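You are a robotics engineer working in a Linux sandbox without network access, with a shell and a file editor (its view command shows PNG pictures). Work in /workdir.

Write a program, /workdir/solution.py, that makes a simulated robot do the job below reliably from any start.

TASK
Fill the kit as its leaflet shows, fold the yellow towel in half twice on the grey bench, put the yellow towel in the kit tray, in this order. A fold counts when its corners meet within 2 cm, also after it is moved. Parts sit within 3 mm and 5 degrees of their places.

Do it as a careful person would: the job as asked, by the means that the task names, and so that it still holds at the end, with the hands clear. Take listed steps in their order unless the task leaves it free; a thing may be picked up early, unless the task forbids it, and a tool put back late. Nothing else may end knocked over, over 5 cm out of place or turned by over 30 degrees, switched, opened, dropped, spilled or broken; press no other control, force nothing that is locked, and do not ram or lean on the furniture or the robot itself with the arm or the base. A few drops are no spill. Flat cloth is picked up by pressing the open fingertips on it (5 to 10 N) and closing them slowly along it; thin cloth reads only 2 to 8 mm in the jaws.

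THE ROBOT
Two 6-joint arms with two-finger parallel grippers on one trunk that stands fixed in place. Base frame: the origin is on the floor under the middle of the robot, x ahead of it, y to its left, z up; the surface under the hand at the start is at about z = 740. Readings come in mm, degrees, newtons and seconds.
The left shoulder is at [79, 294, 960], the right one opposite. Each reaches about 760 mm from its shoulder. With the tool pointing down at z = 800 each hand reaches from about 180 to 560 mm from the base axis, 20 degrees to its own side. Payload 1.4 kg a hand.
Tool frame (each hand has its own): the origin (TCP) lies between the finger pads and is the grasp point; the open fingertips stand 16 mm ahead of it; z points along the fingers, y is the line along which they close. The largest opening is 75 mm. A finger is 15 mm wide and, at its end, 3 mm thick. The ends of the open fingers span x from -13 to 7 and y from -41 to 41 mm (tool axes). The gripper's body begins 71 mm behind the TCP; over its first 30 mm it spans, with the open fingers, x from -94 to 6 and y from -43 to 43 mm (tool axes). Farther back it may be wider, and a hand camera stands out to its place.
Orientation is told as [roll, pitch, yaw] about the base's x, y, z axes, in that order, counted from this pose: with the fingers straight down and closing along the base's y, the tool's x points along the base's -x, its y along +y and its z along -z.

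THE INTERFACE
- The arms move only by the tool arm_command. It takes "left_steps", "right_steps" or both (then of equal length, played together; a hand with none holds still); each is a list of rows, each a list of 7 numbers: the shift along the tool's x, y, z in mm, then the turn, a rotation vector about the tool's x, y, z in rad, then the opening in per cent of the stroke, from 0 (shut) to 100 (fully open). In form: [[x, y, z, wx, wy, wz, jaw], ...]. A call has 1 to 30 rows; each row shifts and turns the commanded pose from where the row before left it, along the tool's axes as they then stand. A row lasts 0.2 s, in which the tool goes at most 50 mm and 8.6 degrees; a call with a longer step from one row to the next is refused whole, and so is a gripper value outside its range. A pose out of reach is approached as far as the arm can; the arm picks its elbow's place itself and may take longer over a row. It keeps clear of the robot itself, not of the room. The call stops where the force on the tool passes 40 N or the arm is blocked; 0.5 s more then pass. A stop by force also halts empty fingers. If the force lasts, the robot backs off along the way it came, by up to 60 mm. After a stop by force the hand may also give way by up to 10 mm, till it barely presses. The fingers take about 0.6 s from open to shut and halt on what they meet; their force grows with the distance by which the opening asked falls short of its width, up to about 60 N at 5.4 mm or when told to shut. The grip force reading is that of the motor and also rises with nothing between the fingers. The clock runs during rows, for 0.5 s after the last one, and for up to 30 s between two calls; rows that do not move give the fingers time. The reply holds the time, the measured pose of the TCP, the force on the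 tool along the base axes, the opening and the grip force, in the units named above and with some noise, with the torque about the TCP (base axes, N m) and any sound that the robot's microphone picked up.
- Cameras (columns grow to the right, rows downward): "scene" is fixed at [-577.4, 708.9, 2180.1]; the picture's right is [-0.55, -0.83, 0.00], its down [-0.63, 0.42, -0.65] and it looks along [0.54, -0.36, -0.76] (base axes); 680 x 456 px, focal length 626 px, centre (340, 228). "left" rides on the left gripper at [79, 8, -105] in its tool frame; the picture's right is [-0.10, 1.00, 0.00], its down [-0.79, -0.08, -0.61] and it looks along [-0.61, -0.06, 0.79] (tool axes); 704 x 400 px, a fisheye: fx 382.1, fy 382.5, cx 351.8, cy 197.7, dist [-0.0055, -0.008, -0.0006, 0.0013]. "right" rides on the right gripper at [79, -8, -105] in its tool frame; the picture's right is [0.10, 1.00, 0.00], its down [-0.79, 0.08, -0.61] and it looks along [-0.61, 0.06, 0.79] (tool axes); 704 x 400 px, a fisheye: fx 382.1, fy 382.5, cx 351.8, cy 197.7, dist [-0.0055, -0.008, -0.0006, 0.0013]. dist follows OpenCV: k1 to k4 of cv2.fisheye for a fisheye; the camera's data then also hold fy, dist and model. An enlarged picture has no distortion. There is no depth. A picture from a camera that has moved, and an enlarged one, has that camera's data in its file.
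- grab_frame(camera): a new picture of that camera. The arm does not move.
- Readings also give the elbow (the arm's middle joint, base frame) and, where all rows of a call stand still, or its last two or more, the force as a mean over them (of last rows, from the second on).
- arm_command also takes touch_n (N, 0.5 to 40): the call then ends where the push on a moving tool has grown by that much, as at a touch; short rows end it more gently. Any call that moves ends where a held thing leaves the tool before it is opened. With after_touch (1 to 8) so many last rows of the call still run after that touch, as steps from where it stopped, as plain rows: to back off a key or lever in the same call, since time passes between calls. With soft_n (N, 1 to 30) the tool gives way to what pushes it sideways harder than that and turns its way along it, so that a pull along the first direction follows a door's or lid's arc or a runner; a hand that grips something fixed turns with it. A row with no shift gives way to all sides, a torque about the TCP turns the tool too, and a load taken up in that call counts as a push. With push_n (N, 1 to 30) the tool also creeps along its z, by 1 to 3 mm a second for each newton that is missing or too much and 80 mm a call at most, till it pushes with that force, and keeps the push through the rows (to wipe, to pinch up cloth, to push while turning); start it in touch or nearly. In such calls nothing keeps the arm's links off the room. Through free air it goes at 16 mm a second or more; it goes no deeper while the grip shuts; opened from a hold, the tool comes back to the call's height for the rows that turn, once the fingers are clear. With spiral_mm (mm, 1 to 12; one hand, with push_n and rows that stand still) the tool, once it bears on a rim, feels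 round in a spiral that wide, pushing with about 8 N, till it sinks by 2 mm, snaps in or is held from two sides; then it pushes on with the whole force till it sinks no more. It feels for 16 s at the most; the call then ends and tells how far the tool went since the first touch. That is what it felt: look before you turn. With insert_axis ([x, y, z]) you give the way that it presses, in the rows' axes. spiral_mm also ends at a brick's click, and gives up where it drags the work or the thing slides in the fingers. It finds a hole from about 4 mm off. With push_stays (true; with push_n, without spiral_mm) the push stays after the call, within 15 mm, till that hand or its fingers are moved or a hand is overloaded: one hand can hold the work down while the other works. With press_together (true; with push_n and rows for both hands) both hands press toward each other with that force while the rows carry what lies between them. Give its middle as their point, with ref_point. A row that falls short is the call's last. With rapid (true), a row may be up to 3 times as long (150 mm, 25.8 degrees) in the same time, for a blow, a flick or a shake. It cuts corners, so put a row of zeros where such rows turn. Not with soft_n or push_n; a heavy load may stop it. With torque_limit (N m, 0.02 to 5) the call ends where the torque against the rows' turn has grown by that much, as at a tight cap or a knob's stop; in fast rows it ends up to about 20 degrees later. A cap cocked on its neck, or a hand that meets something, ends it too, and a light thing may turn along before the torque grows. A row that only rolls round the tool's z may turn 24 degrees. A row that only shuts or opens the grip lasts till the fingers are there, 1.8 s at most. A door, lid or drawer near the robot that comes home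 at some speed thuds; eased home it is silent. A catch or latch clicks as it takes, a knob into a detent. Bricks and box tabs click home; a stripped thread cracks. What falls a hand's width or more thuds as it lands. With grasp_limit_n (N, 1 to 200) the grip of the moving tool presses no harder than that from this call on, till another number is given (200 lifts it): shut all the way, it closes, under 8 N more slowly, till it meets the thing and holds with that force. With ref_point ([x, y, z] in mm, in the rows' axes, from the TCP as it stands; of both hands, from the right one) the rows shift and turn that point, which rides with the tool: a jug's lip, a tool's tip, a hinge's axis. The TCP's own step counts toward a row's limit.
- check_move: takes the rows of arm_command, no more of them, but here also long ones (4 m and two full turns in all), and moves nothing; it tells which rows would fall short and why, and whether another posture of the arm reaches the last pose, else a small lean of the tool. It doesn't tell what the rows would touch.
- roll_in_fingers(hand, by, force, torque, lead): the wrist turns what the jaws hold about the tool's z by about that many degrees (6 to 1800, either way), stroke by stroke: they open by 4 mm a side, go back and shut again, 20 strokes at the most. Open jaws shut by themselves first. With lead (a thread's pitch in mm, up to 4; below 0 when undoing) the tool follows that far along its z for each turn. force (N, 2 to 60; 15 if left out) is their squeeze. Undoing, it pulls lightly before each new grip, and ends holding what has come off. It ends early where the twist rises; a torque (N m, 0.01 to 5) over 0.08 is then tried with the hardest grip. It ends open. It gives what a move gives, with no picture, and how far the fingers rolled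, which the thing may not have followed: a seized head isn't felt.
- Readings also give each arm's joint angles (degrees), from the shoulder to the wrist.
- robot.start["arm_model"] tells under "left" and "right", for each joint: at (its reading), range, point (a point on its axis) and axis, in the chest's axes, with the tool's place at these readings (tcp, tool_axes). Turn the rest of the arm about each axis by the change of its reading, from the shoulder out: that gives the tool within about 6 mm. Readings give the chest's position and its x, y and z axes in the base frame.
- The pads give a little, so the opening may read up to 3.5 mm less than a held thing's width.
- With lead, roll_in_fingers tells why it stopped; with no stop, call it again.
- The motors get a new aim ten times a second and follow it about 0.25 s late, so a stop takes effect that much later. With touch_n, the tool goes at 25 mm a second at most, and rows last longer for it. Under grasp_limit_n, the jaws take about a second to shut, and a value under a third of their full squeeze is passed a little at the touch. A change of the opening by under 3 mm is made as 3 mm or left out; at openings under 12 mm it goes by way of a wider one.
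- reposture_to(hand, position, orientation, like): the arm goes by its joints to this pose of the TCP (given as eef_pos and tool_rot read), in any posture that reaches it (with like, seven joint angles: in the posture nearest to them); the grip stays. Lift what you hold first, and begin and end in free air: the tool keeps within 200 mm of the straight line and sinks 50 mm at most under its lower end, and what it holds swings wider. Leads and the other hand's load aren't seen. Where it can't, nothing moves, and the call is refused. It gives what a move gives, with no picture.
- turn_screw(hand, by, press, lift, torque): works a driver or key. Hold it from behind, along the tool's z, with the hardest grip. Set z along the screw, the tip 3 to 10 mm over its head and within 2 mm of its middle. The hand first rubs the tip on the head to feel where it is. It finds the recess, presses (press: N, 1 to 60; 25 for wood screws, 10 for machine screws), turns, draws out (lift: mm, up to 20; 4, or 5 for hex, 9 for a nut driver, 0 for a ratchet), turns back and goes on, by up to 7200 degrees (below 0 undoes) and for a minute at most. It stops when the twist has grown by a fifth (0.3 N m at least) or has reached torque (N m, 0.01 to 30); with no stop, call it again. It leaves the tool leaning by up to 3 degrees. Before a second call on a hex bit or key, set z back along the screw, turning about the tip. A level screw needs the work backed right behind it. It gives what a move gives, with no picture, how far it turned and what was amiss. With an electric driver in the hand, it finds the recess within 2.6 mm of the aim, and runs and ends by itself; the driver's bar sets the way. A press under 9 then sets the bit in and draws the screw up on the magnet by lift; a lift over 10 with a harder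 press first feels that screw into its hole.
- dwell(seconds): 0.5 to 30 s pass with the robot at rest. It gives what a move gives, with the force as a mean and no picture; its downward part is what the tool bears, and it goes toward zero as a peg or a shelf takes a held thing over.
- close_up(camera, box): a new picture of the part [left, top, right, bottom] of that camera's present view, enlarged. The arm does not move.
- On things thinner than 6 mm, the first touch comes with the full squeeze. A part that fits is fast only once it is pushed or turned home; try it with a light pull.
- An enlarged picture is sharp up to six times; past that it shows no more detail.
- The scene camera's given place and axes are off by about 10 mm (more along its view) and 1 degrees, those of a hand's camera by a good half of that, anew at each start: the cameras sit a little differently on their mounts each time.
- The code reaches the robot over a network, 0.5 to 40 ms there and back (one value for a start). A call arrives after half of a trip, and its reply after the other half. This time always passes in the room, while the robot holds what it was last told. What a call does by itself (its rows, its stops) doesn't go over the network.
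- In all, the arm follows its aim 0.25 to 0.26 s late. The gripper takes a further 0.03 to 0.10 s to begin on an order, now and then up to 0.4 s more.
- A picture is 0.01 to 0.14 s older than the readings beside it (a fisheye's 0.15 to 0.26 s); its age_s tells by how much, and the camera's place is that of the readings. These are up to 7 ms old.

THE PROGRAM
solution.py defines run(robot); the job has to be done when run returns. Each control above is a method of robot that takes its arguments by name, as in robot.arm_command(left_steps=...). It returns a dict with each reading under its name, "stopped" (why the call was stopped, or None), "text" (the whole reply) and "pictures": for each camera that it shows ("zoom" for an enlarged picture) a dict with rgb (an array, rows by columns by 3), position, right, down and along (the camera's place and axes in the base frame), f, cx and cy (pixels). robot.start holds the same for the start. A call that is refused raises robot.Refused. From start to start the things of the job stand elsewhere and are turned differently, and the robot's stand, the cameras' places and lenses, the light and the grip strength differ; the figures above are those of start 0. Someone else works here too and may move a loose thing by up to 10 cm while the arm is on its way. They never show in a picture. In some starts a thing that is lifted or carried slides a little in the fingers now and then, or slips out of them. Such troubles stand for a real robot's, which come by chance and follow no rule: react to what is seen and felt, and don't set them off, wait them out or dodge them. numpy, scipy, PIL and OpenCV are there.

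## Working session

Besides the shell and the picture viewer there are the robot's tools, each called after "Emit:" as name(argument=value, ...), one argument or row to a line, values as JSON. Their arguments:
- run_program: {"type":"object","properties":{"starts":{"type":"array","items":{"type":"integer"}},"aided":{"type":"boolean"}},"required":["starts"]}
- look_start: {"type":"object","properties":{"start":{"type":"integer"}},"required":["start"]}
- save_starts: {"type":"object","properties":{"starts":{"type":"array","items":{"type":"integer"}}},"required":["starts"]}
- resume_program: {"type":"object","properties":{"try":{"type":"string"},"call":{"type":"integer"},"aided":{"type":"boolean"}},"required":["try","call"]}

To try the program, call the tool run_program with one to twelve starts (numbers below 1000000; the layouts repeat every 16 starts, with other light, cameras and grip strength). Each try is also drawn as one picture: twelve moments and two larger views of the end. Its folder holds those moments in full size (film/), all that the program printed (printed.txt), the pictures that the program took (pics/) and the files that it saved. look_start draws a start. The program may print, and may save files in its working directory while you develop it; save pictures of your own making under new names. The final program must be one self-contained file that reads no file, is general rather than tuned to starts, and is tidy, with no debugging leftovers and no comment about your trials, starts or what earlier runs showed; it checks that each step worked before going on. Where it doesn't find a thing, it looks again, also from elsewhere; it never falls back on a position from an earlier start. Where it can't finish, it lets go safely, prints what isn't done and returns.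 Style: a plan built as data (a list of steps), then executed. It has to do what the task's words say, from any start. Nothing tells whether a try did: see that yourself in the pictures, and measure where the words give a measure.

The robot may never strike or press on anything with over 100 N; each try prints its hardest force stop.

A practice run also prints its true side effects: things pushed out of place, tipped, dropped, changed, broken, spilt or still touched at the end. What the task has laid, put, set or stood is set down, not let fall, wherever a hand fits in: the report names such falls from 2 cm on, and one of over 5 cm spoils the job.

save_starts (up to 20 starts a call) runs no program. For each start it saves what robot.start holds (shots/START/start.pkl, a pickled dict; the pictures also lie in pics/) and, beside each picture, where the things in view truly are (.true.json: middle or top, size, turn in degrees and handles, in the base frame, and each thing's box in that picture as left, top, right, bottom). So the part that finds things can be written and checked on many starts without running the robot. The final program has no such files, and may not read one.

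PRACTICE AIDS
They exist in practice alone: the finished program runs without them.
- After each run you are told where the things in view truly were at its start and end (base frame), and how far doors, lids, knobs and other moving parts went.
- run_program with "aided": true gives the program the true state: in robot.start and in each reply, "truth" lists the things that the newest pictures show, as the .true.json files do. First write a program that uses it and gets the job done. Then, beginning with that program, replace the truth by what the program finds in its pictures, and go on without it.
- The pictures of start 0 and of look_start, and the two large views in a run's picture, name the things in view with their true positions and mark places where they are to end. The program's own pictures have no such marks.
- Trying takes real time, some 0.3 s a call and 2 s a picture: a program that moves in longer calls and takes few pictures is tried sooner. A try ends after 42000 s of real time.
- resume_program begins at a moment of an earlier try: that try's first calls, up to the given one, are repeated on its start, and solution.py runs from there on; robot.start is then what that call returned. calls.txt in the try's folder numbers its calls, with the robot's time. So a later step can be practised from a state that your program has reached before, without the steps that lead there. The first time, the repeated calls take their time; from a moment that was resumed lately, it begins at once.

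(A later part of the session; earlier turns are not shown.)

```bash
cd /workdir && cat src/g_towel.py
```

```text
# ---------------------------------------------------------------- seeing the towel

TOWEL_SIDES = (315.0, 335.0)
TOWEL_SIDE = np.mean(TOWEL_SIDES)
CELL = 2.0


@dataclass
class Corner:
    """A corner of an outline: its tip, where its two sides would meet, their angle and the heading that halves it."""

    tip: np.ndarray
    apex: np.ndarray
    angle: float
    inward: float

    @property
    def bluntness(self):
        return float((self.tip - self.apex) @ toward(self.inward))

    @property
    def doubt(self):
        """How unlike one of the towel's own corners it is."""
        return abs(self.angle - 88) / (15 if self.angle > 88 else 30) + max(self.bluntness - 6, 0) / 5


class Shape:
    """The towel's outline on the bench: points a cell apart, running anticlockwise, and its share of the open towel's area."""

    def __init__(self, mask, origin, trailing, convex, ignored):
        self.trailing = trailing
        contours = cv2.findContours(np.uint8(mask), cv2.RETR_EXTERNAL, cv2.CHAIN_APPROX_NONE)[0]
        contour = max(contours, key=cv2.contourArea)
        contour = cv2.convexHull(contour, clockwise=True) if convex else contour
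        points = origin + CELL * contour[:, 0, ::-1]
        run = np.cumsum(length(points - np.roll(points, 1, 0)))
        points = [np.interp(np.arange(0, run[-1], CELL), run, axis, period=run[-1]) for axis in points.T]
        self.points = ndimage.gaussian_filter1d(points, 1.2, mode="wrap").T
        self.free = ~ndimage.maximum_filter(ignored, 7)[tuple(np.int32((self.points - origin) / CELL).T)]
        self.share = cv2.contourArea(contour) * (CELL / TOWEL_SIDE) ** 2

    def depth(self, points):
        """How far inside the outline each point lies."""
        return np.array([cv2.pointPolygonTest(np.float32(self.points), point, True) for point in points.tolist()])

    def chords(self, inset):
        """Pairs of places along the trailing rim, those first that span the longest straight piece of it.

        Cloth that has hung and been trailed ends in its own hems on that side, never in a crease.
        """
        places = grid(self.points.min(0), self.points.max(0), 3).reshape(-1, 2)
        places, chords = places[self.depth(places) > inset], []
        for outward, slack in itertools.product(self.trailing + np.arange(-76, 77, 4), (8, 20, 40, 70) if len(places) else ()):
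            rim = places[places @ toward(outward) > (places @ toward(outward)).max() - slack]
            ends = rim[np.argmax(rim @ toward(outward + np.array([-65, 65])).T, 0)]
            span, depths = length(ends[1] - ends[0]), self.depth(np.linspace(*ends, 20)) - inset
            if span > 105:
                chords.append((min(span, 840 - 2 * span) - 2.5 * depths.max() + depths.min(), ends))
        return [ends for _, ends in sorted(chords, key=lambda chord: -chord[0])]

    def corners(self):
        def chord(first, last):
            return unit(np.roll(self.points, -last, 0) - np.roll(self.points, -first, 0))

        bend = wrapped(heading(chord(0, 14)) - heading(chord(-14, 0)))
        corners = []
        for k in np.flatnonzero((bend > 28) & (bend == ndimage.maximum_filter1d(bend, 31, mode="wrap"))):
            near, before, after = np.roll(self.points, 12 - k, 0)[:25], chord(-28, -12)[k], chord(12, 28)[k]
            angle = 180 - wrapped(heading(after) - heading(before))
            inward = heading(after) + angle / 2
            apex = near[0] + before * np.linalg.lstsq(np.c_[before, after], near[-1] - near[0], rcond=0.1)[0][0]
            corners.append(Corner(near[np.argmin(near @ toward(inward))], apex, angle, inward))
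        return corners

    def quadrangle(self):
        """The corners of the outline's rectangle, anticlockwise from the right end of the crease."""
        frame, size, _ = self.rectangle()
        apexes = apply(frame, raised(size / 2 * [[-1, -1], [1, -1], [1, 1], [-1, 1]]))[:, :2]
        return [Corner(self.points[np.argmin(length(self.points - apex))], apex, 90, heading(frame[:3, 0]) + 45 + 90 * k)
                for k, apex in enumerate(apexes)]

    def rectangle(self):
        """The rectangle along the outline's sides: its frame, its size and how far the outline strays from it."""
        middle, size, yaw = cv2.minAreaRect(np.float32(self.points))

        def strays(values):
            x, y, _ = apply(inverse(pose(raised(values[:2]), yawed(values[2]))), raised(self.points[self.free])).T
            return outside((abs(x) if self.free.all() else x) - values[3] / 2, abs(y) - values[4] / 2)

        usual = self.trailing + wrapped(yaw - self.trailing, 90)
        size = size[::-1] if round((yaw - usual) / 90) % 2 else size
        best = least_squares(strays, [*middle, usual, *size], loss="cauchy", f_scale=2.0).x
        return pose(raised(best[:2]), yawed(best[2])), best[3:], abs(strays(best)).max()


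def local_mean(values, mask, spread):
    weights = cv2.GaussianBlur(np.float32(mask), (0, 0), spread / CELL)
    return cv2.GaussianBlur(np.float32(values * mask), (0, 0), spread / CELL) / (weights + 1e-9)


def towel_cells(work, view, cells, steepness):
    """Which cells of the bench this picture shows, and which of them the towel covers."""
    for order, frame in known_frames(work, None).items():
        view.hide(body_points(order.kind, frame, 3), 2)
    for arm in work.arms:
        for hull in gripper_hulls(arm.width) + [arm.outline(0)[-12:-4]]:
            if apply(inverse(view.frame) @ arm.tool, hull)[:, 2].min() > 40:
                view.hide(apply(arm.tool, hull), 6)
        for middle in arm.balls(arm.tool[None])[0, -7:]:
            if apply(inverse(view.frame), middle)[2] > 70:
                view.hide(middle + 55 * np.r_[view.frame[:3, :2].T, -view.frame[:3, :2].T], 6)
    pixels, picture = view.project(cells), balanced(work, view)
    colours = sample(picture, pixels)
    seen = (sample(view.clear, pixels) > 0.99) & (unit(view.eye - cells)[..., 2] > steepness)
    seen &= work.leaflet_room(cells) > 4
    view.hide(tray_box(work.tray), 3)
    on_bench = seen & (sample(view.clear, pixels) > 0.99)
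    saturation = length(chroma(colours)) * seen
    dyed = on_bench & (saturation > 0.55 * np.median(np.r_[saturation[on_bench & (saturation > 0.33)], 0.6]))
    dyed = cv2.morphologyEx(np.uint8(dyed), cv2.MORPH_OPEN, np.ones((3, 3))) > 0
    away = ndimage.distance_transform_edt(~dyed) * CELL
    red, green, blue = np.moveaxis(colours, -1, 0)
    white = np.zeros_like(dyed)
    for channel, brightest in zip((green, blue), picture.max((0, 1))[1:]):
        bench = local_mean(channel, on_bench & (away > 12), 20)
        white |= on_bench & (away < 22) & (channel > np.clip((bench + brightest) / 2, 1.06 * bench, 1.22 * bench))
    # The tray's wood is yellowish too, but pale where it is lit.
    yellowness = np.maximum(green - blue, red - green) * seen
    in_tray = ~on_bench & (yellowness > 0.62 * np.median(np.r_[yellowness[yellowness > 0.5], [0.8] * 500]))
    return seen, dyed | white | in_tray


def see_towel(work, level=2.0, convex=False, beyond=None):
    """Look at the towel from above, first where it is expected, till all its outline is seen.

    With the frame `beyond` the right hand stays where it is, and only the cloth ahead of that frame counts.
    """
    cells = raised(grid(*BENCH + [[4], [-4]], CELL), level)
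    ignored = np.zeros(cells.shape[:2], bool) if beyond is None else apply(inverse(beyond), cells)[..., 0] < 0
    unknown = (work.leaflet_room(cells) > 12) & (parts_room(work, cells, None) > 40) & ~ignored
    mask, votes = np.zeros(cells.shape[:2], bool), np.zeros(cells.shape[:2])
    wanted = work.towel_area
    for _ in range(10):
        wanted = wanted[work.random.permutation(len(wanted))[:80]]
        arm = work.left
        if beyond is None:
            arm = min(work.arms, key=lambda arm: length(wanted.mean(0) + [0, 200, 0] - arm.shoulder))
            work.park(work.other(arm))
        if not work.face(arm, wanted, border=14, within=650, steepness=0.72).any() and mask.any():
            break
        work.tag = 'towel'
        seen, cloth = towel_cells(work, work.look(arm), cells, 0.55)
        votes, unknown = votes + 2 * cloth - seen, unknown & ~seen
        mask = ndimage.binary_fill_holes(ndimage.binary_closing(votes > 0, iterations=2)) & ~ignored
        labels, _ = ndimage.label(ndimage.binary_opening(mask, iterations=2))
        sizes = np.bincount(labels.ravel(), minlength=2)[1:] * CELL ** 2
        mask = (labels == np.argmax(sizes) + 1) & (sizes.max() > 2500)
        away = ndimage.distance_transform_edt(~mask) * CELL * mask.any()
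        if (unknown & ~mask & (away < 7)).sum() < 10:
            break
        wanted = cells[unknown & (away < 70)]
    if not mask.any():
        raise Failure("the towel is nowhere to be seen")
    work.towel = Shape(mask, cells[0, 0, :2], work.towel_trailing, convex, ignored)
    work.towel_area = cells[(away > 10) & (away < 20)]
    VIEWS[-1].update(shape=work.towel.points)
    show(work)
```

```bash
cd /workdir && cat src/h_cloth.py
```

```text
# ---------------------------------------------------------------- handling cloth

PINCH_FORCE, PINCH_SPAN, PINCH_INSET = 7.0, 58.0, 36.0
# Turns of a hand about the axes of a hanger, those that disturb the cloth least coming first.
NUDGE_COST = np.array([1, 0.3, 1.3])
NUDGES = np.array(sorted(itertools.product(range(-72, 73, 8), repeat=3), key=lambda angles: length(NUDGE_COST * angles)))
IMPOSSIBLE = 1000


def tip_pose(place, axes):
    """The hand's pose with the lowest edge of its fingertips at this place."""
    drop = np.minimum(axes[..., 2, 0] * 7, axes[..., 2, 0] * -13)
    return pose(place - FINGERTIP * axes[..., 2] - drop[..., None] * UP, axes)


def hand_room(work, arm, tools, opening=20.0):
    """How freely the hand can take each pose; negative where it cannot."""
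    room = np.minimum(arm.slack(tools) - 2, arm.body_room(tools) - 8)
    shape = hand_points(arm, opening)
    points, margin = apply_each(tools[room > 0], shape), np.where(shape[:, 2] > -20, -10, 8)
    rooms = [points[..., 2] - margin, work.leaflet_room(points) - 10, work.tray_room(points) - margin / 2,
             parts_room(work, points, None) - 4]
    room[room > 0] = np.minimum(room[room > 0], np.min(rooms, (0, 2), initial=10))
    return room


def cheapest(choices):
    """Given each hand's poses with their costs: the best set in which the arms keep apart, and its cost."""
    picks = {arm: np.argsort(costs)[:90] for arm, (_, costs) in choices.items()}
    tools, costs = ([choices[arm][column][pick] for arm, pick in picks.items()] for column in (0, 1))
    total = costs[0]
    if len(choices) == 2:
        total = np.add.outer(*costs) + crowding(arms_apart(*zip(choices, tools)) / 3 - 7)
    best = np.unravel_index(np.argmin(total), total.shape)
    return {arm: poses[k] for arm, poses, k in zip(choices, tools, best)}, total[best]


def crowding(room):
    """The cost of having so little room."""
    return 5 * np.maximum(5 - room, 0) + IMPOSSIBLE * (room <= 0)


def eased(work, tools, bar=np.eye(4)):
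    """The poses nearest to these that the hands can take with their fingertips in the same places."""
    for count, enough in ((1, 15), (300, IMPOSSIBLE), (len(NUDGES), np.inf)):
        turns = bar[:3, :3] @ turn(np.radians(NUDGES[:count])) @ bar[:3, :3].T
        choices = {}
        for arm, tool in tools.items():
            poses = pose(apply(tool, FINGERTIP * UP), turns @ tool[:3, :3]) @ pose(-FINGERTIP * UP)
            choices[arm] = poses, length(NUDGES[:count] * NUDGE_COST) + crowding(hand_room(work, arm, poses))
        best, cost = cheapest(choices)
        if cost < enough:
            break
    return best


def pinches(work, arm, place, axes, yaws, tilt=0.0):
    """Poses with their costs for a pinch along one of the headings `axes`, the middle one for choice.

    The hand faces roughly one of the `yaws`; `tilt` lowers the finger at the back.
    """
    axis, yaw, lean = (values.ravel() for values in np.meshgrid(axes, yaws, np.arange(-30, 55, 3)))
    tilts = turn(np.radians(tilt) * raised(toward(axis - 90)))
    tools = tip_pose(place, tilts @ hand_axes(axis + 90 * np.sign(wrapped(yaw - axis)), lean))
    room = np.minimum(hand_room(work, arm, tools, 55), arm.slack(shifted(tools, 40 * UP)))
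    return tools, abs(lean) + 1.7 * abs(axis - np.mean(axes)) + 12 * abs(arm.angles_for(tools)[:, 5]) + crowding(room)


def plan_pinch(work, places, axes, yaws, play=0, hands=None):
    """The best hands and poses for pinches at one or two places on the bench, or None."""
    places, slews = raised(places), np.arange(-play, play + 1, 10)
    places[:, 2] = TRAY_FLOOR * (work.tray_room(places + UP) < 0)
    teams = [arms for arms in itertools.permutations(hands or work.arms, len(places))
             if (places[0] - places[-1]) @ (arms[0].shoulder - arms[-1].shoulder) >= 0]
    plans = [cheapest({arm: pinches(work, arm, place, axis + slews, yaw)
                       for arm, place, axis, yaw in zip(arms, places, axes, yaws)}) for arms in teams]
    tools, cost = min(plans, key=lambda plan: plan[1])
    return tools if cost < IMPOSSIBLE else None


def holds(arm):
    return arm.squeeze > 1.2 and arm.width > 1.5


def hover(work, tools, openings):
    """Bring the open hands over these poses, each from its own side."""
    for arm in work.arms:
        if arm not in tools:
            work.park(arm)
    above = eased(work, {arm: work.outward(arm, shifted(tools[arm], 85 * UP), 120 * (len(tools) - 1)) for arm in tools})
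    for arm, opening in zip(tools, np.broadcast_to(openings, len(tools))):
        arm.jaw = opening
    for arm in sorted(above, key=work.is_parked):
        work.reach(arm, above[arm], 120)
    work.move({arm: [shifted(tool, 55 * UP)] for arm, tool in tools.items()}, step=20, rest=1)


def pinch(work, tools, openings=PINCH_SPAN, anchor=None):
    """Press the open fingertips on the cloth and gather it into a ridge; a hand that misses tries again, opened wider."""
    hover(work, tools, openings)
    for _ in range(3):
        work.move({arm: [shifted(tool, 12 * UP)] for arm, tool in tools.items()}, step=20, rest=1)
        work.move({arm: [shifted(tool, UP)] for arm, tool in tools.items()}, step=6)
        work.bear_down(tools, PINCH_FORCE)
        if anchor is not None:
            ways = {arm: unit(raised(arm.tool[:3, 1]) * (arm.tool[:3, 1] @ (anchor - arm.tool[:3, 3]))) for arm in tools}
            work.move({arm: [arm.preloaded(arm.tool, PINCH_FORCE * (0.3 * way - UP))] for arm, way in ways.items()}, step=6)
        clamp(work, tools, anchor)
        tools = {arm: tool for arm, tool in tools.items() if not holds(arm)}
        if not tools:
            return
        full(work, *tools)
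        work.move({arm: [shifted(tool, 25 * UP)] for arm, tool in tools.items()}, step=12)
        work.set_jaws({arm: STROKE for arm in tools})
    raise Failure("the fingers did not catch the cloth")


def work_jaws(work, arms, opening, anchor=None):
    """Take the jaws slowly to this opening; the finger nearer to the point `anchor` stays in its place."""
    count, paths, openings = int(max(abs(arm.jaw - opening) for arm in arms) / 4.4) + 1, {}, {}
    for arm in arms:
        way = arm.aim[:3, 1] * [1, 1, abs(arm.aim[2, 1]) > 0.4]
        way *= 0 if anchor is None else np.sign(way @ (anchor - arm.aim[:3, 3]))
        openings[arm] = [*np.linspace(arm.jaw, opening, count)[1:], opening, opening]
        paths[arm] = [shifted(arm.aim, (arm.jaw - jaw) / 2 * way) for jaw in openings[arm]]
    work.follow(paths, openings, grasp_limit_n=9)


def clamp(work, arms, anchor=None):
    """Shut the jaws gently on the cloth, and harder where it resists."""
    work_jaws(work, arms, 0, anchor)
    log('pinch', *[(a.hand[0], a.width) for a in arms])
    wads = {arm: 0 for arm in arms if arm.width > 7}
    if wads:
        work.set_jaws(wads, grasp_limit_n=35)
        log('wad', *[a.width for a in wads])


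class Hanger:
    """The hands that hold the cloth, moved as one rigid bar.

    The bar's frame lies midway between the fingertips, with y along the bar; the cloth trails along x.
    """

    def __init__(self, work, arms, trailing):
        tips = [apply(arm.tool, FINGERTIP * UP) for arm in arms]
        if len(tips) == 2:
            trailing += wrapped(heading(tips[0] - tips[1]) + 90 - trailing, 180)
        self.work = work
        self.frame = pose(raised(np.mean(tips, 0)), yawed(trailing))
        self.hands = {arm: inverse(at_height(self.frame, tip[2])) @ arm.tool for arm, tip in zip(arms, tips)}
        self.sides = {arm: np.sign(round(apply(hand, FINGERTIP * UP)[1])) for arm, hand in self.hands.items()}

    @property
    def place(self):
        return self.frame[:2, 3]

    @property
    def loaded(self):
        return all(map(holds, self.hands))

    def go(self, frames, step=25.0, rest=0):
        """Carry the bar through these frames."""
        spans = [(*ends, int(max(np.divide(gap(*ends), (170, 35)))) + 1) for ends in zip([self.frame, *frames], frames)]
        frames = [blend(first, second, (k + 1) / count) for first, second, count in spans for k in range(count)]
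        stations = [eased(self.work, {arm: frame @ hand for arm, hand in self.hands.items()}, frame) for frame in frames]
        self.work.move({arm: [tools[arm] for tools in stations] for arm in self.hands}, step, rest)
        self.frame = frames[-1]
        if max(gap(arm.tool, tool)[0] for arm, tool in stations[-1].items()) > 35:
            raise Failure("the hands did not get where they were sent")

    def widen(self, distance):
        self.hands = {arm: shifted(hand, [0, self.sides[arm] * distance / 2, 0]) for arm, hand in self.hands.items()}

    def tighten(self):
        """Draw the hands apart till the cloth holds them back; returns how far apart they are then."""
        for _ in range(10):
            self.widen(24)
            self.go([self.frame], 6, 1)
            asked, span = (length(np.subtract(*(apply(tool, FINGERTIP * UP) for tool in tools)))
                           for tools in (self.hands.values(), [arm.tool for arm in self.hands]))
            if asked - span > 11 or not self.loaded:
                break
        log('taut', asked, span)
        self.widen(span - asked - 3)
        return span

    def trail(self, end, stations, step):
        """Trail the cloth onto the bench toward the frame `end`; a station is a distance from it, a height and a tilt."""
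        frames = [end @ twist([x, 0, z, 0, -tilt, 0]) for x, z, tilt in stations]
        self.go(frames[:1], 22, 4)
        say(self.work, 'hung')
        self.go(frames[1:], step, 1)
        say(self.work, 'laid')
        self.work.expect_towel(end, [-50, -180], [stations[0][1] + 20, 180])

    def withdraw(self):
        """Rise from the cloth and feel that none of it has stayed between the fingers."""
        self.widen(90)
        self.go([at_height(levelled(self.frame), 110)])
        self.work.set_jaws({arm: 0 for arm in self.hands}, grasp_limit_n=200)
        say(self.work, 'free')
        if any(map(holds, self.hands)):
            raise Failure("the cloth clings to the fingers")

    def lay_out(self, end, hang, run):
        """Lay out cloth that hangs that far down over the distance `run`, and smooth out the pinched ridges.

        The hands come down toward the cloth, so that a drooping corner is not tucked under, and then draw it flat.
        """
        beyond = end @ pose([-30, 0, 0])
        tools = {arm: beyond @ hand for arm, hand in self.hands.items()}
        tools, cost = cheapest({arm: pinches(self.work, arm, raised(apply(tool, FINGERTIP * UP)),
                                             heading(tool[:3, 1]) + np.arange(-60, 61, 10), heading(tool[:3, 1]) - 90)
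                                for arm, tool in tools.items()})
        log('release', round(cost), told(tools))
        self.hands = {arm: inverse(beyond) @ tool for arm, tool in tools.items()}
        stations = [(run, hang + 30), (run - 30, hang - 10), (0.8 * hang, 0.75 * hang), (0.48 * hang, 0.45 * hang), (20, 55)]
        self.trail(end, [(min(x, run), z, 0) for x, z in stations], 25)
        self.go([end @ pose([x, 0, z]) for x, z in ((27, 36), (48, 10), (0, 8), (0, 3))], 7)
        say(self.work, 'drawn')
        self.work.bear_down(self.hands, 4)
        work_jaws(self.work, self.hands, STROKE, apply(end, [hang, 0, 0]))
        say(self.work, 'open')
        self.go([end @ pose(45 * UP)], 12)
        self.withdraw()

    def double(self, end, hang, run, clearance, tilt):
        """Lift cloth by its middle till its halves hang together, and draw it down flat over the distance `run`.

        The ends brush the bench for a long way first, so that no corner is tucked under.
        """
        self.go([at_height(self.frame, z) for z in (60, hang + clearance + 12)], 15)
        stations = [(run, hang + clearance, 0), (run - 25, hang + clearance / 2 - 6, 0), (hang + 5, hang - 22, 0.1),
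                    (0.75 * hang, 0.67 * hang, 0.3), (0.55 * hang, 0.42 * hang, 0.55), (42, 26, 0.9), (0, 9, 1)]
        self.trail(end, np.array(stations) * [1, 1, tilt], 15)


def pat(work, corner, sweep=False):
    """Press a corner of the cloth flat; with `sweep`, first brush it outward in case it has turned over."""
    way = toward(corner.inward)
    tools = plan_pinch(work, [corner.apex + 18 * way], [corner.inward], [corner.inward + np.array([-90, 90])], 80)
    if tools:
        stations = [(48, 40), (48, 7), (26, 9), (8, 14), (-2, 8), (-4, 3)] if sweep else [(0, 25), (0, 4)]
        hover(work, tools, 0)
        work.move({arm: [shifted(tool, raised(x * way, z)) for x, z in stations] for arm, tool in tools.items()}, 7, 1)
        work.bear_down(tools, 4)
        work.move({arm: [shifted(tool, 60 * UP)] for arm, tool in tools.items()}, step=12)
```

```bash
cd /workdir && cat src/i_fold.py src/j_plan.py
```

```text
# ---------------------------------------------------------------- folding the towel

def ahead(work, x, y, yaw=0.0):
    """The frame on the bench that faces as the robot does, so far ahead and to the left of the point between its shoulders."""
    return pose(raised((work.left.shoulder + work.right.shoulder) / 2), yawed(work.facing)) @ pose([x, y, 0], yawed(yaw))


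def free_stretch(work):
    """From how far ahead to how far ahead the hands can lay cloth on the bench."""
    edge, leaflet = apply(inverse(ahead(work, 0, 0)), [raised(BENCH[0]), work.leaflet[0][:3, 3]])[:, 0]
    return max(edge + 50, 255), min(leaflet, 550)


def open_ground(work):
    """How far ahead the middle of the open towel has to lie, to be clear of the bench's edge."""
    return max(apply(inverse(ahead(work, 0, 0)), raised(BENCH[0]))[0] + 178, 360)


def slide_tray(work, goal):
    """Take the tray by its side wall and slide it to this pose."""
    arm, wall = work.right, np.array([-15, TRAY_WALL / 2 - TRAY_HALF[1], 11])
    work.park(work.left)
    for _ in range(4):
        refind_tray(work, arm)
        distance, angle = gap(work.tray, goal)
        if distance < 12 and angle < 5:
            return
        leans = np.arange(-20, 45, 4)
        grips = tip_pose(wall, hand_axes(0, leans))
        room = np.min([hand_room(work, arm, tray @ grips, 30) for tray in (work.tray, goal)], 0)
        grip = grips[np.argmax(np.minimum(room, 1) - 0.01 * abs(leans))]
        arm.jaw = 30
        work.swing(arm, shifted(work.tray @ grip, 35 * UP))
        work.move({arm: [work.tray @ grip]}, step=10)
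        work.set_jaws({arm: 0}, grasp_limit_n=40)
        if arm.width > TRAY_WALL / 3:
            work.move({arm: [goal @ grip]}, step=12, rest=1)
            work.settle({arm: goal @ grip}, 4)
            work.bear_down([arm], 0)
            work.tray = levelled(arm.tool @ inverse(grip))
        work.set_jaws({arm: 30})
        work.move({arm: [shifted(arm.tool, 50 * UP)]}, step=15)
    raise Failure("the tray would not slide")


def make_room(work):
    """Slide the tray to the right, out of the way of the towel."""
    y = np.clip(ahead(work, 380, -400)[1, 3], BENCH[0, 1] + TRAY_HALF[1] + 10, 0)
    slide_tray(work, pose([0, y, 0]))


def trail_out(work):
    """Lift the towel by the corner that stands out most, or failing that anywhere, and trail it out across the bench.

    What only the right hand can reach is just brought over to the left one.
    """
    shape = work.towel
    middle = shape.points.mean(0)
    corners = sorted(shape.corners(), key=lambda corner: corner.doubt - length(corner.tip - middle) / 20 + work.random.uniform())
    spots = [(corner.tip, corner.inward) for corner in corners] + [(tip, heading(middle - tip)) for tip in shape.points[::30]]
    for arm, (tip, inward) in itertools.product(work.arms, spots):
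        side = np.sign(wrapped(inward - work.facing))
        tools = plan_pinch(work, [tip + 46 * toward(inward)], [inward], [inward - 90 * side], 40, [arm])
        if tools:
            break
    else:
        raise Failure("the towel cannot be reached")
    log('trail', told(tools), tip, round(inward))
    pinch(work, tools)
    hanger, hang = Hanger(work, tools, inward), 1.28 * TOWEL_SIDE
    end = ahead(work, 370, -110, 90) if side > 0 else ahead(work, 430, 400, -105)
    hanger.go([at_height(blend(hanger.frame, end @ pose([hang, 0, 0]), 0.4), 180)])
    hanger.lay_out(end, hang, hang + 50)


def hang_out(work, tools, inward):
    """Lift the towel by two spots of its rim, stretch it and lay it down again, toward the robot or away from it."""
    pinch(work, tools)
    hanger, hang = Hanger(work, tools, inward), TOWEL_SIDE - 50
    middle = ahead(work, open_ground(work), 50, 180 * (abs(wrapped(inward - work.facing)) > 90))
    hanger.go([at_height(blend(hanger.frame, middle, share), share * (hang + 70)) for share in (0.35, 1)])
    middle = work.outward(work.left, middle, max(hanger.tighten() / 2 - 150, 0))
    hanger.lay_out(middle @ pose([-100, 0, 0]), hang, hang + 50)


def rim_grips(work):
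    """Pinches for both hands on the towel's trailing rim, with the heading from them into the cloth; or None."""
    for ends in work.towel.chords(PINCH_INSET)[:40]:
        inward = heading(ends[1] - ends[0]) + 90
        yaw = work.facing + wrapped(inward - work.facing, 180)
        tools = plan_pinch(work, ends, [inward - 35, inward + 35], [yaw, yaw], 30)
        if tools:
            log('pair', ends.round().ravel(), round(length(ends[1] - ends[0])), round(inward), told(tools))
            return tools, inward
    return None


def lies_open(work, tolerance):
    """Whether the towel's outline is the full rectangle, but for a little slack where it was held."""
    _, (depth, width), stray = work.towel.rectangle()
    bluntness = np.array([corner.bluntness for corner in work.towel.quadrangle()])
    return (abs(width - TOWEL_SIDE) < 18 and abs(2 * TOWEL_SIDE - width - depth) < 2 * tolerance
            and stray < tolerance and max(bluntness * [1, 1.5, 1.5, 1]) < tolerance)


def spread_towel(work):
    """Lift the towel and lay it out again till it lies open."""
    for count in range(7):
        see_towel(work)
        if lies_open(work, 13 + count):
            return
        grips = work.towel.share > 0.32 and rim_grips(work)
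        if grips:
            hang_out(work, *grips)
        else:
            trail_out(work)
        mark(work)
    raise Failure("the towel does not lie open yet")


def fold_once(work):
    """Lift the towel by its middle line with both hands and lay it down doubled, the crease toward the robot."""
    frame, size, _ = work.towel.rectangle()
    width, depth = TOWEL_SIDES if size[1] < TOWEL_SIDE - 2 else TOWEL_SIDES[::-1]
    places, axis = apply(frame, [[(size[0] - depth) / 2, side * (width / 2 - 45), 0] for side in (-1, 1)]), heading(frame[:3, 0])
    tools = plan_pinch(work, places, [axis] * 2, [(axis - 90, axis + 90)] * 2)
    if tools is None:
        raise Failure("the open towel cannot be reached")
    pinch(work, tools, 50)
    log('F1', told(tools), tips(work, frame), rel(frame))
    work.towel_size = np.array([depth / 2, width])
    hanger = Hanger(work, work.arms, work.facing)
    hanger.widen(4)
    end = ahead(work, open_ground(work) / 2 + 185, 20, -20) @ pose([-depth / 4, 0, 0])
    hanger.double(end, depth / 2 - 20, 225, 12, 40)
    work.set_jaws({arm: 18 for arm in work.arms})
    hanger.go([end @ twist([-35, 0, 35, 0, -40, 0])], 12)
    hanger.withdraw()


def fold_again(work):
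    """Lift the doubled towel by its middle line and lay it down doubled again, the crease toward the tray.

    A pinch on top would catch only the upper layer of the open edge. So the left hand first lifts the crease,
    which raises a ridge through both layers, and the right hand takes that ridge without pressing on it.
    """
    (left, right), (frame, (width, depth), _) = work.arms, work.towel.rectangle()
    crease, yaw = frame @ pose([-width / 2, 0, 0]), heading(frame[:3, 0])
    tools, cost = cheapest({left: pinches(work, left, apply(crease, [-14, 0, 22]), yaw + 90, yaw),
                            right: pinches(work, right, apply(crease, [width - 60, 0, 22]), yaw + 90, yaw, 27)})
    log('F2', round(cost), told(tools))
    if cost >= IMPOSSIBLE:
        raise Failure("the doubled towel cannot be reached")
    bite, *lift = (shifted(tools[left], crease[:3, :3] @ shift) for shift in ([30, 0, -22], [20, 0, 28], [0, 0, 43]))
    pinch(work, {left: bite})
    work.move({left: lift}, step=8)
    log('tent', tips(work, frame)[0], rel(frame))
    right.jaw = 56
    work.reach(right, eased(work, {right: shifted(tools[right], 85 * UP - 80 * crease[:3, 1])})[right], 120)
    work.move({right: [shifted(tools[right], 50 * UP), tools[right]]}, step=12, rest=1)
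    full(work, right)
    clamp(work, [right])
    log('ridge', right.width, tips(work, frame), rel(frame))
    full(work, right)
    if not all(map(holds, work.arms)):
        raise Failure("the fingers did not catch the cloth")
    work.towel_size = np.array([depth / 2, width])
    hanger = Hanger(work, work.arms, yaw + 90)
    hanger.widen(3)
    hanger.double(ahead(work, 350, -70, 55), depth / 2 - 30, 225, 14, 25)


def change_grip(work):
    """Let go of the folded towel; the right hand slides to the middle of its crease and stays there, open."""
    (left, right), bar = work.arms, pose(np.zeros(3), yawed(work.towel_trailing))
    along, end = bar[:3, 1], apply(left.aim, FINGERTIP * UP)
    work.move({left: [tip_pose(end + 4 * UP, hand_axes(work.towel_trailing - 90, 24))]}, step=8)
    work_jaws(work, [right], 32, right.tool[:3, 3] - 100 * UP)
    distance = (end - right.aim[:3, 3]) @ along + 18 - work.towel_size[1] / 2
    work.move({right: [shifted(right.aim, distance * along)]}, step=5, rest=1)
    say(work, 'slid')
    work.set_jaws({left: 30})
    work.move({left: [shifted(left.aim, x * along + z * UP) for x, z in ((25, 45), (60, 110))]}, step=12)
    work.set_jaws({left: 0})
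    say(work, 'alone')
    full(work, right)


def check_fold(work):
    """See that the towel's outline is the rectangle that the first fold should have left."""
    see_towel(work, 3.0)
    _, size, stray = work.towel.rectangle()
    closeups(work)
    if abs(size - work.towel_size).max() > 14 or stray > 12:
        raise Failure("the towel's corners do not meet")


def check_stack(work):
    """See that the twice folded towel has straight and square edges where it lies free of the right hand."""
    hand = pose(raised(apply(work.right.tool, FINGERTIP * UP)), yawed(work.towel_trailing))
    see_towel(work, 5.0, beyond=hand @ pose([45, 0, 0]))
    _, size, stray = work.towel.rectangle()
    closeups(work)
    if abs(size - work.towel_size)[1] > 14 or stray > 12:
        raise Failure("the towel's corners do not meet")


def stow_towel(work):
    """Take the folded towel by its crease, turn it toward the tray and draw it over the wall into the bay."""
    arm, (frame, size, _) = work.right, work.towel.rectangle()
    work.park(work.left)
    clamp(work, [arm], arm.tool[:3, 3] - 100 * UP)
    full(work, arm)
    if not holds(arm):
        raise Failure("the fingers did not catch the folded towel")
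    hanger = Hanger(work, [arm], heading(frame[:3, 0]))
    middle = pose(apply(inverse(hanger.frame) @ frame, [(size - work.towel_size)[0] / 2, 0, 0]))
    log('middle', middle[:2, 3])
    end = work.tray @ pose(BAY_MIDDLE, yawed(90)) @ inverse(middle)
    turning = at_height(hanger.frame, 36) @ middle, end @ pose([260, 0, 32]) @ middle
    hanger.go([blend(*turning, share) @ inverse(middle) for share in np.linspace(0, 1, 6)], 10)
    say(work, 'turned')
    hanger.go([end @ pose([x, 0, z]) for x, z in ((215, 90), (140, 90), (65, 60), (0, 26))], 12, 1)
    work_jaws(work, hanger.hands, 20, hanger.frame[:3, 3] - 100 * UP)
    hanger.go([end @ pose([-42, 0, 42]), end @ pose([-70, 0, 80])], 8)
    say(work, 'out')
    work.expect_towel(end @ middle, [-130, -120], [130, 120])


def pat_towel(work):
    """Press the four stacked corners flat."""
    see_towel(work, TRAY_FLOOR + 5, convex=True)
    pat(work, work.towel.quadrangle()[1])


def check_tray(work):
    """See that the towel lies inside the tray's bay, still folded."""
    see_towel(work, TRAY_FLOOR + 5, convex=True)
    _, size, stray = work.towel.rectangle()
    closeups(work)
    if abs(apply(inverse(work.tray), raised(work.towel.points)) - BAY_MIDDLE).max() > TRAY_HALF[1]:
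        raise Failure("the towel is not inside the bay")
    if abs(size - work.towel_size).max() > 18 or stray > 18:
        raise Failure("the towel has come unfolded")


def fetch_tray(work):
    """Slide the tray back to where it was found."""
    if gap(work.tray, np.eye(4))[0] > 12:
        slide_tray(work, np.eye(4))


# ---------------------------------------------------------------- the plan

def let_go(work):
    """Lower whatever the hands hold, release it and rise clear."""
    for arm in work.arms:
        arm.forget_command()
    laden = [arm for arm in work.arms if holds(arm)]
    if laden:
        lowered = {arm: [at_height(arm.tool, min(arm.tool[2, 3], GRIP_HEIGHT - PAD_AHEAD))] for arm in laden}
        work.move(lowered, step=10, touch_n=12)
        work.set_jaws({arm: arm.width + JAW_SPARE if work.towel is None else 60 for arm in laden})
    low = [arm for arm in work.arms if arm.tool[2, 3] < 80]
    if low:
        work.move({arm: [drawn_back(arm.tool), at_height(work.outward(arm, drawn_back(arm.tool), 60 * (len(low) - 1)), 110)]
                   for arm in low}, step=12)


def clear_hands(work):
    for arm in work.arms:
        work.park(arm)


@dataclass(frozen=True)
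class Step:
    """One step of the plan. When it fails, the work is taken up again `back` steps before it."""

    task: str
    action: Callable
    arguments: tuple = ()
    back: int = 0
    tries: int = 2


JOB = [
    Step("find the kit tray", find_tray),
    Step("calibrate the left arm", calibrate_arm, ("left",)),
    Step("calibrate the right arm", calibrate_arm, ("right",)),
    Step("find the leaflet", find_leaflet),
    Step("read the leaflet", read_leaflet, back=1),
    Step("find the kit's parts", find_parts),
    Step("put the ink jars in their pockets", fill_pockets, ("jar",), back=1, tries=3),
    Step("put the stamps in their pockets", fill_pockets, ("stamp",), back=2, tries=3),
    Step("check the kit", check_kit, back=3, tries=3),
    Step("slide the tray aside", make_room),
    Step("spread the towel", spread_towel, tries=8),
    Step("fold the towel once", fold_once, back=1, tries=5),
    Step("check the first fold", check_fold, back=2, tries=6),
    Step("fold the towel again", fold_again, back=1, tries=5),
    Step("let go of the folded towel", change_grip, back=4, tries=5),
    Step("check the second fold", check_stack, back=5, tries=6),
    Step("put the towel in the tray", stow_towel, back=6, tries=6),
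    Step("pat the towel's corners flat", pat_towel),
    Step("check the towel in the tray", check_tray, back=8, tries=4),
]
TIDYING = [
    Step("slide the tray back", fetch_tray),
    Step("take the hands clear", clear_hands),
]


def execute(work, plan):
    """Work through the plan; returns the steps that are left undone."""
    position, failures = 0, Counter()
    while position < len(plan):
        step = plan[position]
        try:
            step.action(work, *step.arguments)
            position += 1
        except (Failure, work.robot.Refused) as trouble:
            print(f"Trouble in the step '{step.task}': {trouble}.")
            let_go(work)
            failures[step] += 1
            if failures[step] == step.tries:
                break
            position -= step.back
    return plan[position:]


def run(robot):
    work = Workplace(robot)
    undone = execute(work, JOB) + execute(work, TIDYING)
    print("Not done: " + "; ".join(step.task for step in undone) if undone else "The job is done.")
```

```bash
cd /workdir && cat src/b_tray.py src/c_cell.py
```

```text
# ---------------------------------------------------------------- the tray

TRAY_HALF = np.array([166.0, 114.0])
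TRAY_RIM, TRAY_FLOOR, TRAY_WALL = 26.0, 5.0, 6.0
FOAM_TOP, FOAM_END = 17.0, -58.0
FOAM_MIDDLE, FOAM_HALF = np.array([-109.0, 0.0, FOAM_TOP]), np.array([51.0, 108.0])
BAY_MIDDLE = np.array([54.0, 0.0, TRAY_FLOOR])
PART_HEIGHT = 40.0
HALF_WIDTH = {"jar": 17.0, "stamp": 14.0}
POCKET_PLAY = 1.0
POCKETS = ([("jar", np.array([-85.0, y])) for y in (64, 0, -64)]
           + [("stamp", np.array([-136.0, y])) for y in (78, 26, -26, -78)])


def section(kind, count=20):
    """Points round a jar's or a stamp's section of half width 1, with their outward normals."""
    if kind == "jar":
        points = toward(np.arange(count) * 360 / count)
        return points, points
    normals = np.repeat(toward(np.arange(4) * 90), count // 4, 0)
    return normals + np.tile(np.linspace(-0.75, 0.75, count // 4), 4)[:, None] * left_of(normals), normals


def straight_edge(first, last, z, bright_side):
    count = int(length(np.subtract(last, first)) / 6)
    return np.c_[raised(np.linspace(first, last, count), z), np.tile(raised(bright_side), (count, 1))]


def tray_edges(eye, taken):
    """The tray's edges that `eye` sees past the parts in the pockets `taken`.

    Each row holds a point and the direction of the edge's brighter side.
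    """
    (x, y), (inner_x, inner_y) = TRAY_HALF, TRAY_HALF - TRAY_WALL
    lines = [([-inner_x, 4 - inner_y], [-inner_x, inner_y - 4], [-1, 0]),
             ([FOAM_END, 4 - inner_y], [FOAM_END, inner_y - 4], [1, 0])]
    if inner_x - eye[0] > eye[2] / 4:
        lines.append(([inner_x, 6 - inner_y], [inner_x, inner_y - 6], [1, 0]))
    for side in (-1, 1):
        lines += [([4 - x, side * y], [x - 4, side * y], [0, -side]),
                  ([side * x, 4 - y], [side * x, y - 4], [-side, 0]),
                  ([4 - inner_x, side * inner_y], [FOAM_END - 4, side * inner_y], [0, side])]
        if inner_y - side * eye[1] > eye[2] / 4:
            lines.append(([FOAM_END + 15, side * inner_y], [inner_x - 8, side * inner_y], [0, side]))
    edges = [straight_edge(first, last, TRAY_RIM, bright) for first, last, bright in lines]
    for kind, middle in POCKETS:
        half = HALF_WIDTH[kind] + POCKET_PLAY
        shape, normals = section(kind)
        points = middle + half * shape
        for z, other in ((FOAM_TOP, TRAY_FLOOR), (TRAY_FLOOR, FOAM_TOP)):
            slope = (eye[:2] - points) / (eye[2] - z)
            past = np.linalg.norm(points + slope * (other - z) - middle, 2 if kind == "jar" else np.inf, axis=1)
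            rim = points + slope * (TRAY_RIM - z)
            seen = (past < half - 0.3) & (abs(rim - FOAM_MIDDLE[:2]) < FOAM_HALF - 2).all(1)
            edges.append(np.c_[raised(points, z), raised(-normals)][seen])
    edges = np.vstack(edges)
    for middle, z in itertools.product(taken, np.linspace(FOAM_TOP, TRAY_FLOOR + PART_HEIGHT, 3)):
        sight = eye - edges[:, :3]
        edges = edges[length(edges[:, :2] + sight[:, :2] * (z - edges[:, 2:3]) / sight[:, 2:] - middle) > 22]
    return edges


def edge_normals(view, frame, edges):
    """Pixels of the edge points and the direction across each edge in the picture."""
    points, sides = edges[:, :3], edges[:, 3:6]
    along = edges[:, 6:9] if edges.shape[1] > 6 else np.cross(sides, UP)
    pixels, ahead, aside = (view.project(apply(frame, points + 0.5 * step)) for step in (0, along, sides))
    across = unit(left_of(ahead - pixels))
    return pixels, across * np.sign(np.sum(across * (aside - pixels), 1))[:, None]


def seek_edges(image, clear, pixels, across, reach):
    """Offset of the strongest rise near each pixel (of the strongest change, in a colour image)."""
    offsets = np.arange(-reach - 1, reach + 1.01, 0.5)
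    places = pixels[:, None] + offsets[:, None] * across[:, None]
    values = sample(image, places)
    rise, offsets = values[:, 2:] - values[:, :-2], offsets[1:-1]
    rise = length(rise) if rise.ndim == 3 else rise
    peak = np.argmax((rise * np.exp(-0.5 * (offsets / reach) ** 2))[:, 1:-1], 1) + 1
    strength = rise[np.arange(len(peak)), peak]
    weights = np.clip(rise - 0.4 * strength[:, None], 0, None) * (abs(offsets - offsets[peak, None]) < 2.1)
    visible = sample(clear, places).min(1) > 0.99
    return weights @ offsets / (weights.sum(1) + 1e-9), visible & (strength > 5), visible


def fit_edges(view, image, frame, model, reaches, freedom, close=0.8):
    """Move `frame` till the model's edges lie on those of the image.

    `freedom` tells how far each shift and turn of the frame may be expected to go. Returns the
    frame, the number of edge points that fit within `close` pixels and their share of those in view.
    """
    guess, change = frame, np.zeros(6)
    stiffness = np.diag(0.1 / np.maximum(freedom, 1e-4) ** 2)
    for reach in reaches:
        edges = model(apply(inverse(frame), view.eye))
        pixels, across = edge_normals(view, frame, edges)
        offsets, found, visible = seek_edges(image, view.clear, pixels, across, reach)
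        if found.sum() < 12:
            return guess, 0, 0.0
        points, across, aims = edges[found, :3], across[found], (pixels + across * offsets[:, None])[found]
        for _ in range(3):
            trials = [guess @ twist(change + step) for step in np.vstack([np.zeros(6), 0.01 * np.eye(6)])]
            misses = np.sum((aims - view.project(apply_each(np.array(trials), points))) * across, -1)
            slopes, miss = (misses[0] - misses[1:]) / 0.01, misses[0]
            weighted = slopes / (1 + (4 * miss / reach) ** 2)
            change += np.linalg.solve(weighted @ slopes.T + stiffness, weighted @ miss - stiffness @ change)
        frame = guess @ twist(change)
    fitting = int(np.sum(abs(miss) < close))
    return frame, fitting, fitting / visible.sum()


def brightness(rgb):
    return cv2.GaussianBlur(rgb[..., :2].mean(-1).astype(np.float32), (0, 0), 0.7)


def track_tray(view, guess, reaches, taken=(), freedom=(30, 30, 30, 6, 6, 6)):
    """The tray's pose in this picture, or None if it isn't near the guess."""
    frame, fitting, share = fit_edges(view, brightness(view.rgb), guess, lambda eye: tray_edges(eye, taken),
                                      reaches, freedom)
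    view.dbg = (fitting, round(share, 2))
    return frame if fitting > 90 and share > 0.62 or fitting > 45 and share > 0.85 else None


def tray_template(yaw, step, taken):
    """The dark foam with its pale rim and pockets, from above."""
    points = grid([-140, -140], [140, 140], step) @ yawed(yaw)[:2, :2] + FOAM_MIDDLE[:2]
    off = abs(points - FOAM_MIDDLE[:2]) - FOAM_HALF
    inside, pale = off.max(-1) < TRAY_WALL, off.max(-1) > 0
    for kind, middle in POCKETS:
        pale |= length(points - middle) < HALF_WIDTH[kind]
    for middle in taken:
        inside &= length(points - middle) > 22
    template = inside * (pale - pale[inside].mean())
    return template.astype(np.float32), inside.astype(np.float32)


def search_tray(view, taken=(), step=5.0):
    """The tray's pose from anywhere in this picture, or None."""
    points = raised(grid(view.eye[:2] - 550, view.eye[:2] + 550, step), FOAM_TOP)
    colours, seen = view.colours(points)
    if not seen.any():
        return None
    plan = brightness(np.where(seen[..., None], colours, np.median(colours[seen])))
    matches = []
    for yaw in range(0, 360, 6):
        template, inside = tray_template(yaw, step, taken)
        mean, square = (cv2.filter2D(plan ** power, -1, inside / inside.sum()) for power in (1, 2))
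        score = cv2.filter2D(plan, -1, template) / np.sqrt(np.maximum(square - mean ** 2, 0) + 200)
        best = np.unravel_index(np.argmax(score), score.shape)
        matches.append((score[best], pose(points[best], yawed(yaw)) @ pose(-FOAM_MIDDLE)))
    matches.sort(key=lambda match: -match[0])
    for (_, guess), first in itertools.product(matches[:5], (8, 16)):
        frame = track_tray(view, guess, (first, first, 8, 6, 4, 3, 2, 2), taken)
        if frame is not None:
            return frame
    return None


# ---------------------------------------------------------------- the workplace

BENCH = np.array([[-200.0, -440.0], [420.0, 800.0]])
LEAFLET_LEAN, LEAFLET_HEIGHT = 30.0, 275.0


class Workplace(Rig):
    """The robot together with what it knows of the bench."""

    def __init__(self, robot):
        super().__init__(robot)
        self.tray = np.eye(4)
        self.leaflet = None
        self.orders = []
        self.parts = {}
        self.filled = set()
        self.towel = None
        self.towel_size = None
        self.towel_trailing = 0.0
        self.towel_area = raised(grid([-170, 170], [150, 550], 30)).reshape(-1, 3)
        self.random = np.random.default_rng(0)

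    @property
    def taken(self):
        return [order.place for order in self.filled]

    @property
    def facing(self):
        return heading(self.right.stand[:3, 0])

    def expect_towel(self, frame, low, high):
        self.towel_trailing = heading(frame[:3, 0])
        self.towel_area = apply(frame, raised(grid(low, high, 30))).reshape(-1, 3)

    def leaflet_room(self, points):
        """Distance of points from the leaflet; till it is found, from all the space behind the tray."""
        if self.leaflet is None:
            return TRAY_HALF[0] + 0.25 * points[..., 2] - points[..., 0]
        foot, half_width = self.leaflet
        x, y, z = np.moveaxis(apply(inverse(foot), points), -1, 0)
        lean = np.radians(LEAFLET_LEAN)
        return outside(z * np.sin(lean) - x * np.cos(lean), abs(y) - half_width, z - LEAFLET_HEIGHT)

    def tray_room(self, points):
        x, y, z = np.moveaxis(apply(inverse(self.tray), points), -1, 0)
        beyond = outside(abs(x) - TRAY_HALF[0], abs(y) - TRAY_HALF[1])
        walls = np.minimum(abs(beyond + TRAY_WALL / 2), abs(x - FOAM_END - TRAY_WALL / 2)) - TRAY_WALL / 2
        return np.min([outside(beyond, z - TRAY_FLOOR), outside(beyond, x - FOAM_END, z - FOAM_TOP),
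                       outside(np.maximum(beyond, walls), z - TRAY_RIM)], 0)

    def drawn_in(self, arm, bearing, z=200.0):
        return pose(raised(arm.shoulder[:2] + 300 * toward(bearing), z), hand_axes(bearing))

    def route(self, arm, goal, floor):
        """A way to the pose through free air above `floor`, with the hand drawn in if need be."""
        first, last = (at_height(tool, max(tool[2, 3], floor)) for tool in (arm.tool, goal))
        bearings = [arm.bearing(tool[:3, 3]) for tool in (first, last)]
        near, far = (self.drawn_in(arm, bearing, floor + 20) for bearing in bearings)
        high = [self.drawn_in(arm, bearing) for bearing in bearings]
        routes, other = [], self.other(arm)
        for detour in ([], [near], [far], high[:1], high[1:], high):
            path = arm.joint_path([first, *detour, last])
            path[:, 2, 3] = np.maximum(path[:, 2, 3], floor)
            room = np.min([self.leaflet_room(apply_each(path, arm.outline(arm.width))).min(1) - 45,
                           arm.body_room(path) - 5, arms_apart((arm, path), (other, other.tool[None]))[:, 0] - 25], 0)
            routes.append((np.maximum(-room, 0).max() + 4 * len(routes), [first, *path, goal]))
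        return min(routes, key=lambda route: route[0])[1]

    def swing(self, arm, goal, floor=110.0):
        """Go to a pose through free air; returns whether the hand got there."""
        for extra in (0, 0, 50):
            self.move({arm: self.route(arm, goal, floor + extra)}, rest=2)
            if gap(arm.tool, goal)[0] < 14:
                return True
            log('RESYNC', gap(arm.tool, goal))
            arm.forget_command()
        return False

    def reach(self, arm, goal, floor=110.0):
        if not self.swing(arm, goal, floor):
            raise Failure(f"the {arm.hand} hand did not get where it was sent")

    def outward(self, arm, tool, distance):
        """The pose shifted to the arm's own side."""
        return shifted(tool, distance * unit(arm.shoulder - self.other(arm).shoulder))

    def parking(self, arm):
        return self.drawn_in(arm, self.facing + (65 if arm is self.left else -65), 220)

    def is_parked(self, arm):
        return gap(arm.tool, self.parking(arm))[0] < 40

    def park(self, arm):
        """Fold the arm away to its own side."""
        if not self.is_parked(arm):
            self.reach(arm, self.parking(arm))

    def lookouts(self, arm, count=30000):
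        """A random choice of tool poses in free air from which the camera can look round."""
        bearing = np.radians(self.random.uniform(-110, 110, count))
        reach, z = self.random.uniform(170, 620, count), self.random.uniform(110, 400, count)
        places = np.c_[arm.pivot[:2] + reach[:, None] * toward(np.degrees(bearing)), BENCH_HEIGHT + z]
        wrists = self.random.uniform([-65, -45, -110], [20, 45, 110], (count, 3))
        axes = turn(bearing[:, None] * UP) @ Rotation.from_euler("YXZ", wrists, degrees=True).as_matrix()
        tools = arm.stand @ pose(places, axes @ FINGERS_DOWN)
        tools = tools[arm.slack(tools) > 5]
        points = apply_each(tools, arm.outline(arm.width))
        free = (points[..., 2] > 90) & (self.leaflet_room(points) > 45)
        tools, other = tools[free.all(1) & (arm.body_room(tools) > 35)], self.other(arm)
        return tools[arms_apart((arm, tools), (other, other.tool[None]))[:, 0] > 50]

    @staticmethod
    def in_sight(arm, tools, points, border=12):
        """For each tool pose, which of the points its camera would have in plain view."""
        lens = arm.lens
        lens.frame, lens.clear = arm.mount, np.ones_like(lens.clear)
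        for hull in gripper_hulls(arm.width):
            lens.hide(hull, border + 8)
        pixels = lens.pixels(apply_each(inverse(tools @ arm.mount), points))
        inside = ((pixels > border) & (pixels < lens.size - border)).all(-1)
        columns, rows = np.moveaxis(np.clip(pixels, 0, lens.size - 1).astype(int), -1, 0)
        return inside & (lens.clear[rows, columns] > 0)

    def face(self, arm, points, border=20, within=400, normal=UP, steepness=0.7):
        """Take the camera to where it sees most of the points well; returns which it sees."""
        tools = self.lookouts(arm)
        sight = (tools @ arm.mount)[:, None, :3, 3] - points
        squareness = unit(sight) @ normal
        seen = self.in_sight(arm, tools, points, border) & (length(sight) < within) & (squareness > steepness)
        effort = length(arm.angles_for(tools) - arm.angles_for(arm.tool))
        best = np.argmax((seen * (1 + squareness)).mean(1) - 0.02 * effort)
        if seen[best].any():
            self.swing(arm, tools[best])
        return seen[best]

    def survey(self, arm, points, most, **wishes):
        """Pictures that between them show the points."""
        for _ in range(most):
            seen = self.face(arm, points, **wishes)
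            if seen.any():
                yield self.look(arm)
            if seen.all() or not seen.any():
                return
            points = points[~seen]


def find_tray(work):
    """Look round for the tray, and found the bench frame on it."""
    work.set_jaws({arm: 0 for arm in work.arms})
    work.park(work.left)
    arm = work.right
    for reach, bearing in itertools.product((260, 350), (30, -10, 55, -45)):
        place = raised(arm.shoulder[:2] + reach * toward(bearing), 230)
        work.move({arm: arm.joint_path([arm.tool, pose(place, hand_axes(bearing - 25))])}, rest=2)
        view = work.look(arm)
        tray = search_tray(view)
        if tray is not None:
            arm.calibrate([(view.read_frame, inverse(tray) @ view.frame)])
            work.left.rough_stand = arm.rough_stand
            work.left.set_errors(work.left.errors)
            return
    raise Failure("the kit tray is nowhere to be seen")


def foam_marks(work):
    return apply(work.tray, raised(grid([-160, -108], [-52, 108], 27), FOAM_TOP)).reshape(-1, 3)


def calibrate_arm(work, hand, wanted=10):
    """Learn the arm's errors by looking at the tray from many postures."""
    arm, other = work.arms if hand == "left" else work.arms[::-1]
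    work.park(other)
    marks = foam_marks(work)
    sightings, visited = [], [arm.angles_for(arm.tool)]
    for _ in range(3 * wanted):
        tools = work.lookouts(arm)
        sight = (tools @ arm.mount)[:, :3, 3] - marks.mean(0)
        tools = tools[(length(sight) < 400) & (unit(sight)[:, 2] > 0.7)]
        tools = tools[np.argsort(-work.in_sight(arm, tools, marks, 20).mean(1), kind="stable")[:60]]
        angles = arm.angles_for(tools)
        novelty = length((angles[:, None] - visited) * [2, 1, 1, 1, 1.5, 0.7]).min(1)
        visited.append(angles[np.argmax(novelty)])
        work.swing(arm, tools[np.argmax(novelty)])
        view = work.look(arm)
        tray = track_tray(view, work.tray, (14, 9, 6, 4, 3, 2, 2)) if sightings else None
        tray = search_tray(view) if tray is None else tray
        if tray is None:
            log('cal lost')
            continue
        sightings.append((view.read_frame, work.tray @ inverse(tray) @ view.frame))
        misfit = arm.calibrate(sightings)
        if misfit.max() > 4:
            log('cal pop', hand, len(sightings), misfit.round(1))
            sightings.pop(int(np.argmax(misfit)))
            arm.calibrate(sightings)
        if len(sightings) == wanted:
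            log('cal', hand, misfit.round(1))
            arm.calibrated = True
            return
    raise Failure(f"the {hand} arm could not be calibrated on the tray")


def refind_tray(work, arm):
    """Look where the tray stands now."""
    for shift in ([0, 0, 0], [0, -90, 0], [0, 90, 0], [90, 0, 0]):
        work.face(arm, foam_marks(work) + shift, border=50, within=450)
        view = work.look(arm)
        tray = track_tray(view, work.tray, (12, 8, 5, 3, 2, 2), work.taken)
        tray = search_tray(view, work.taken) if tray is None else tray
        if tray is not None:
            log('refind', tray[:3, 3], heading(tray[:3, 0]))
            work.tray = levelled(tray)
            return
    raise Failure("the kit tray was lost from sight")
```

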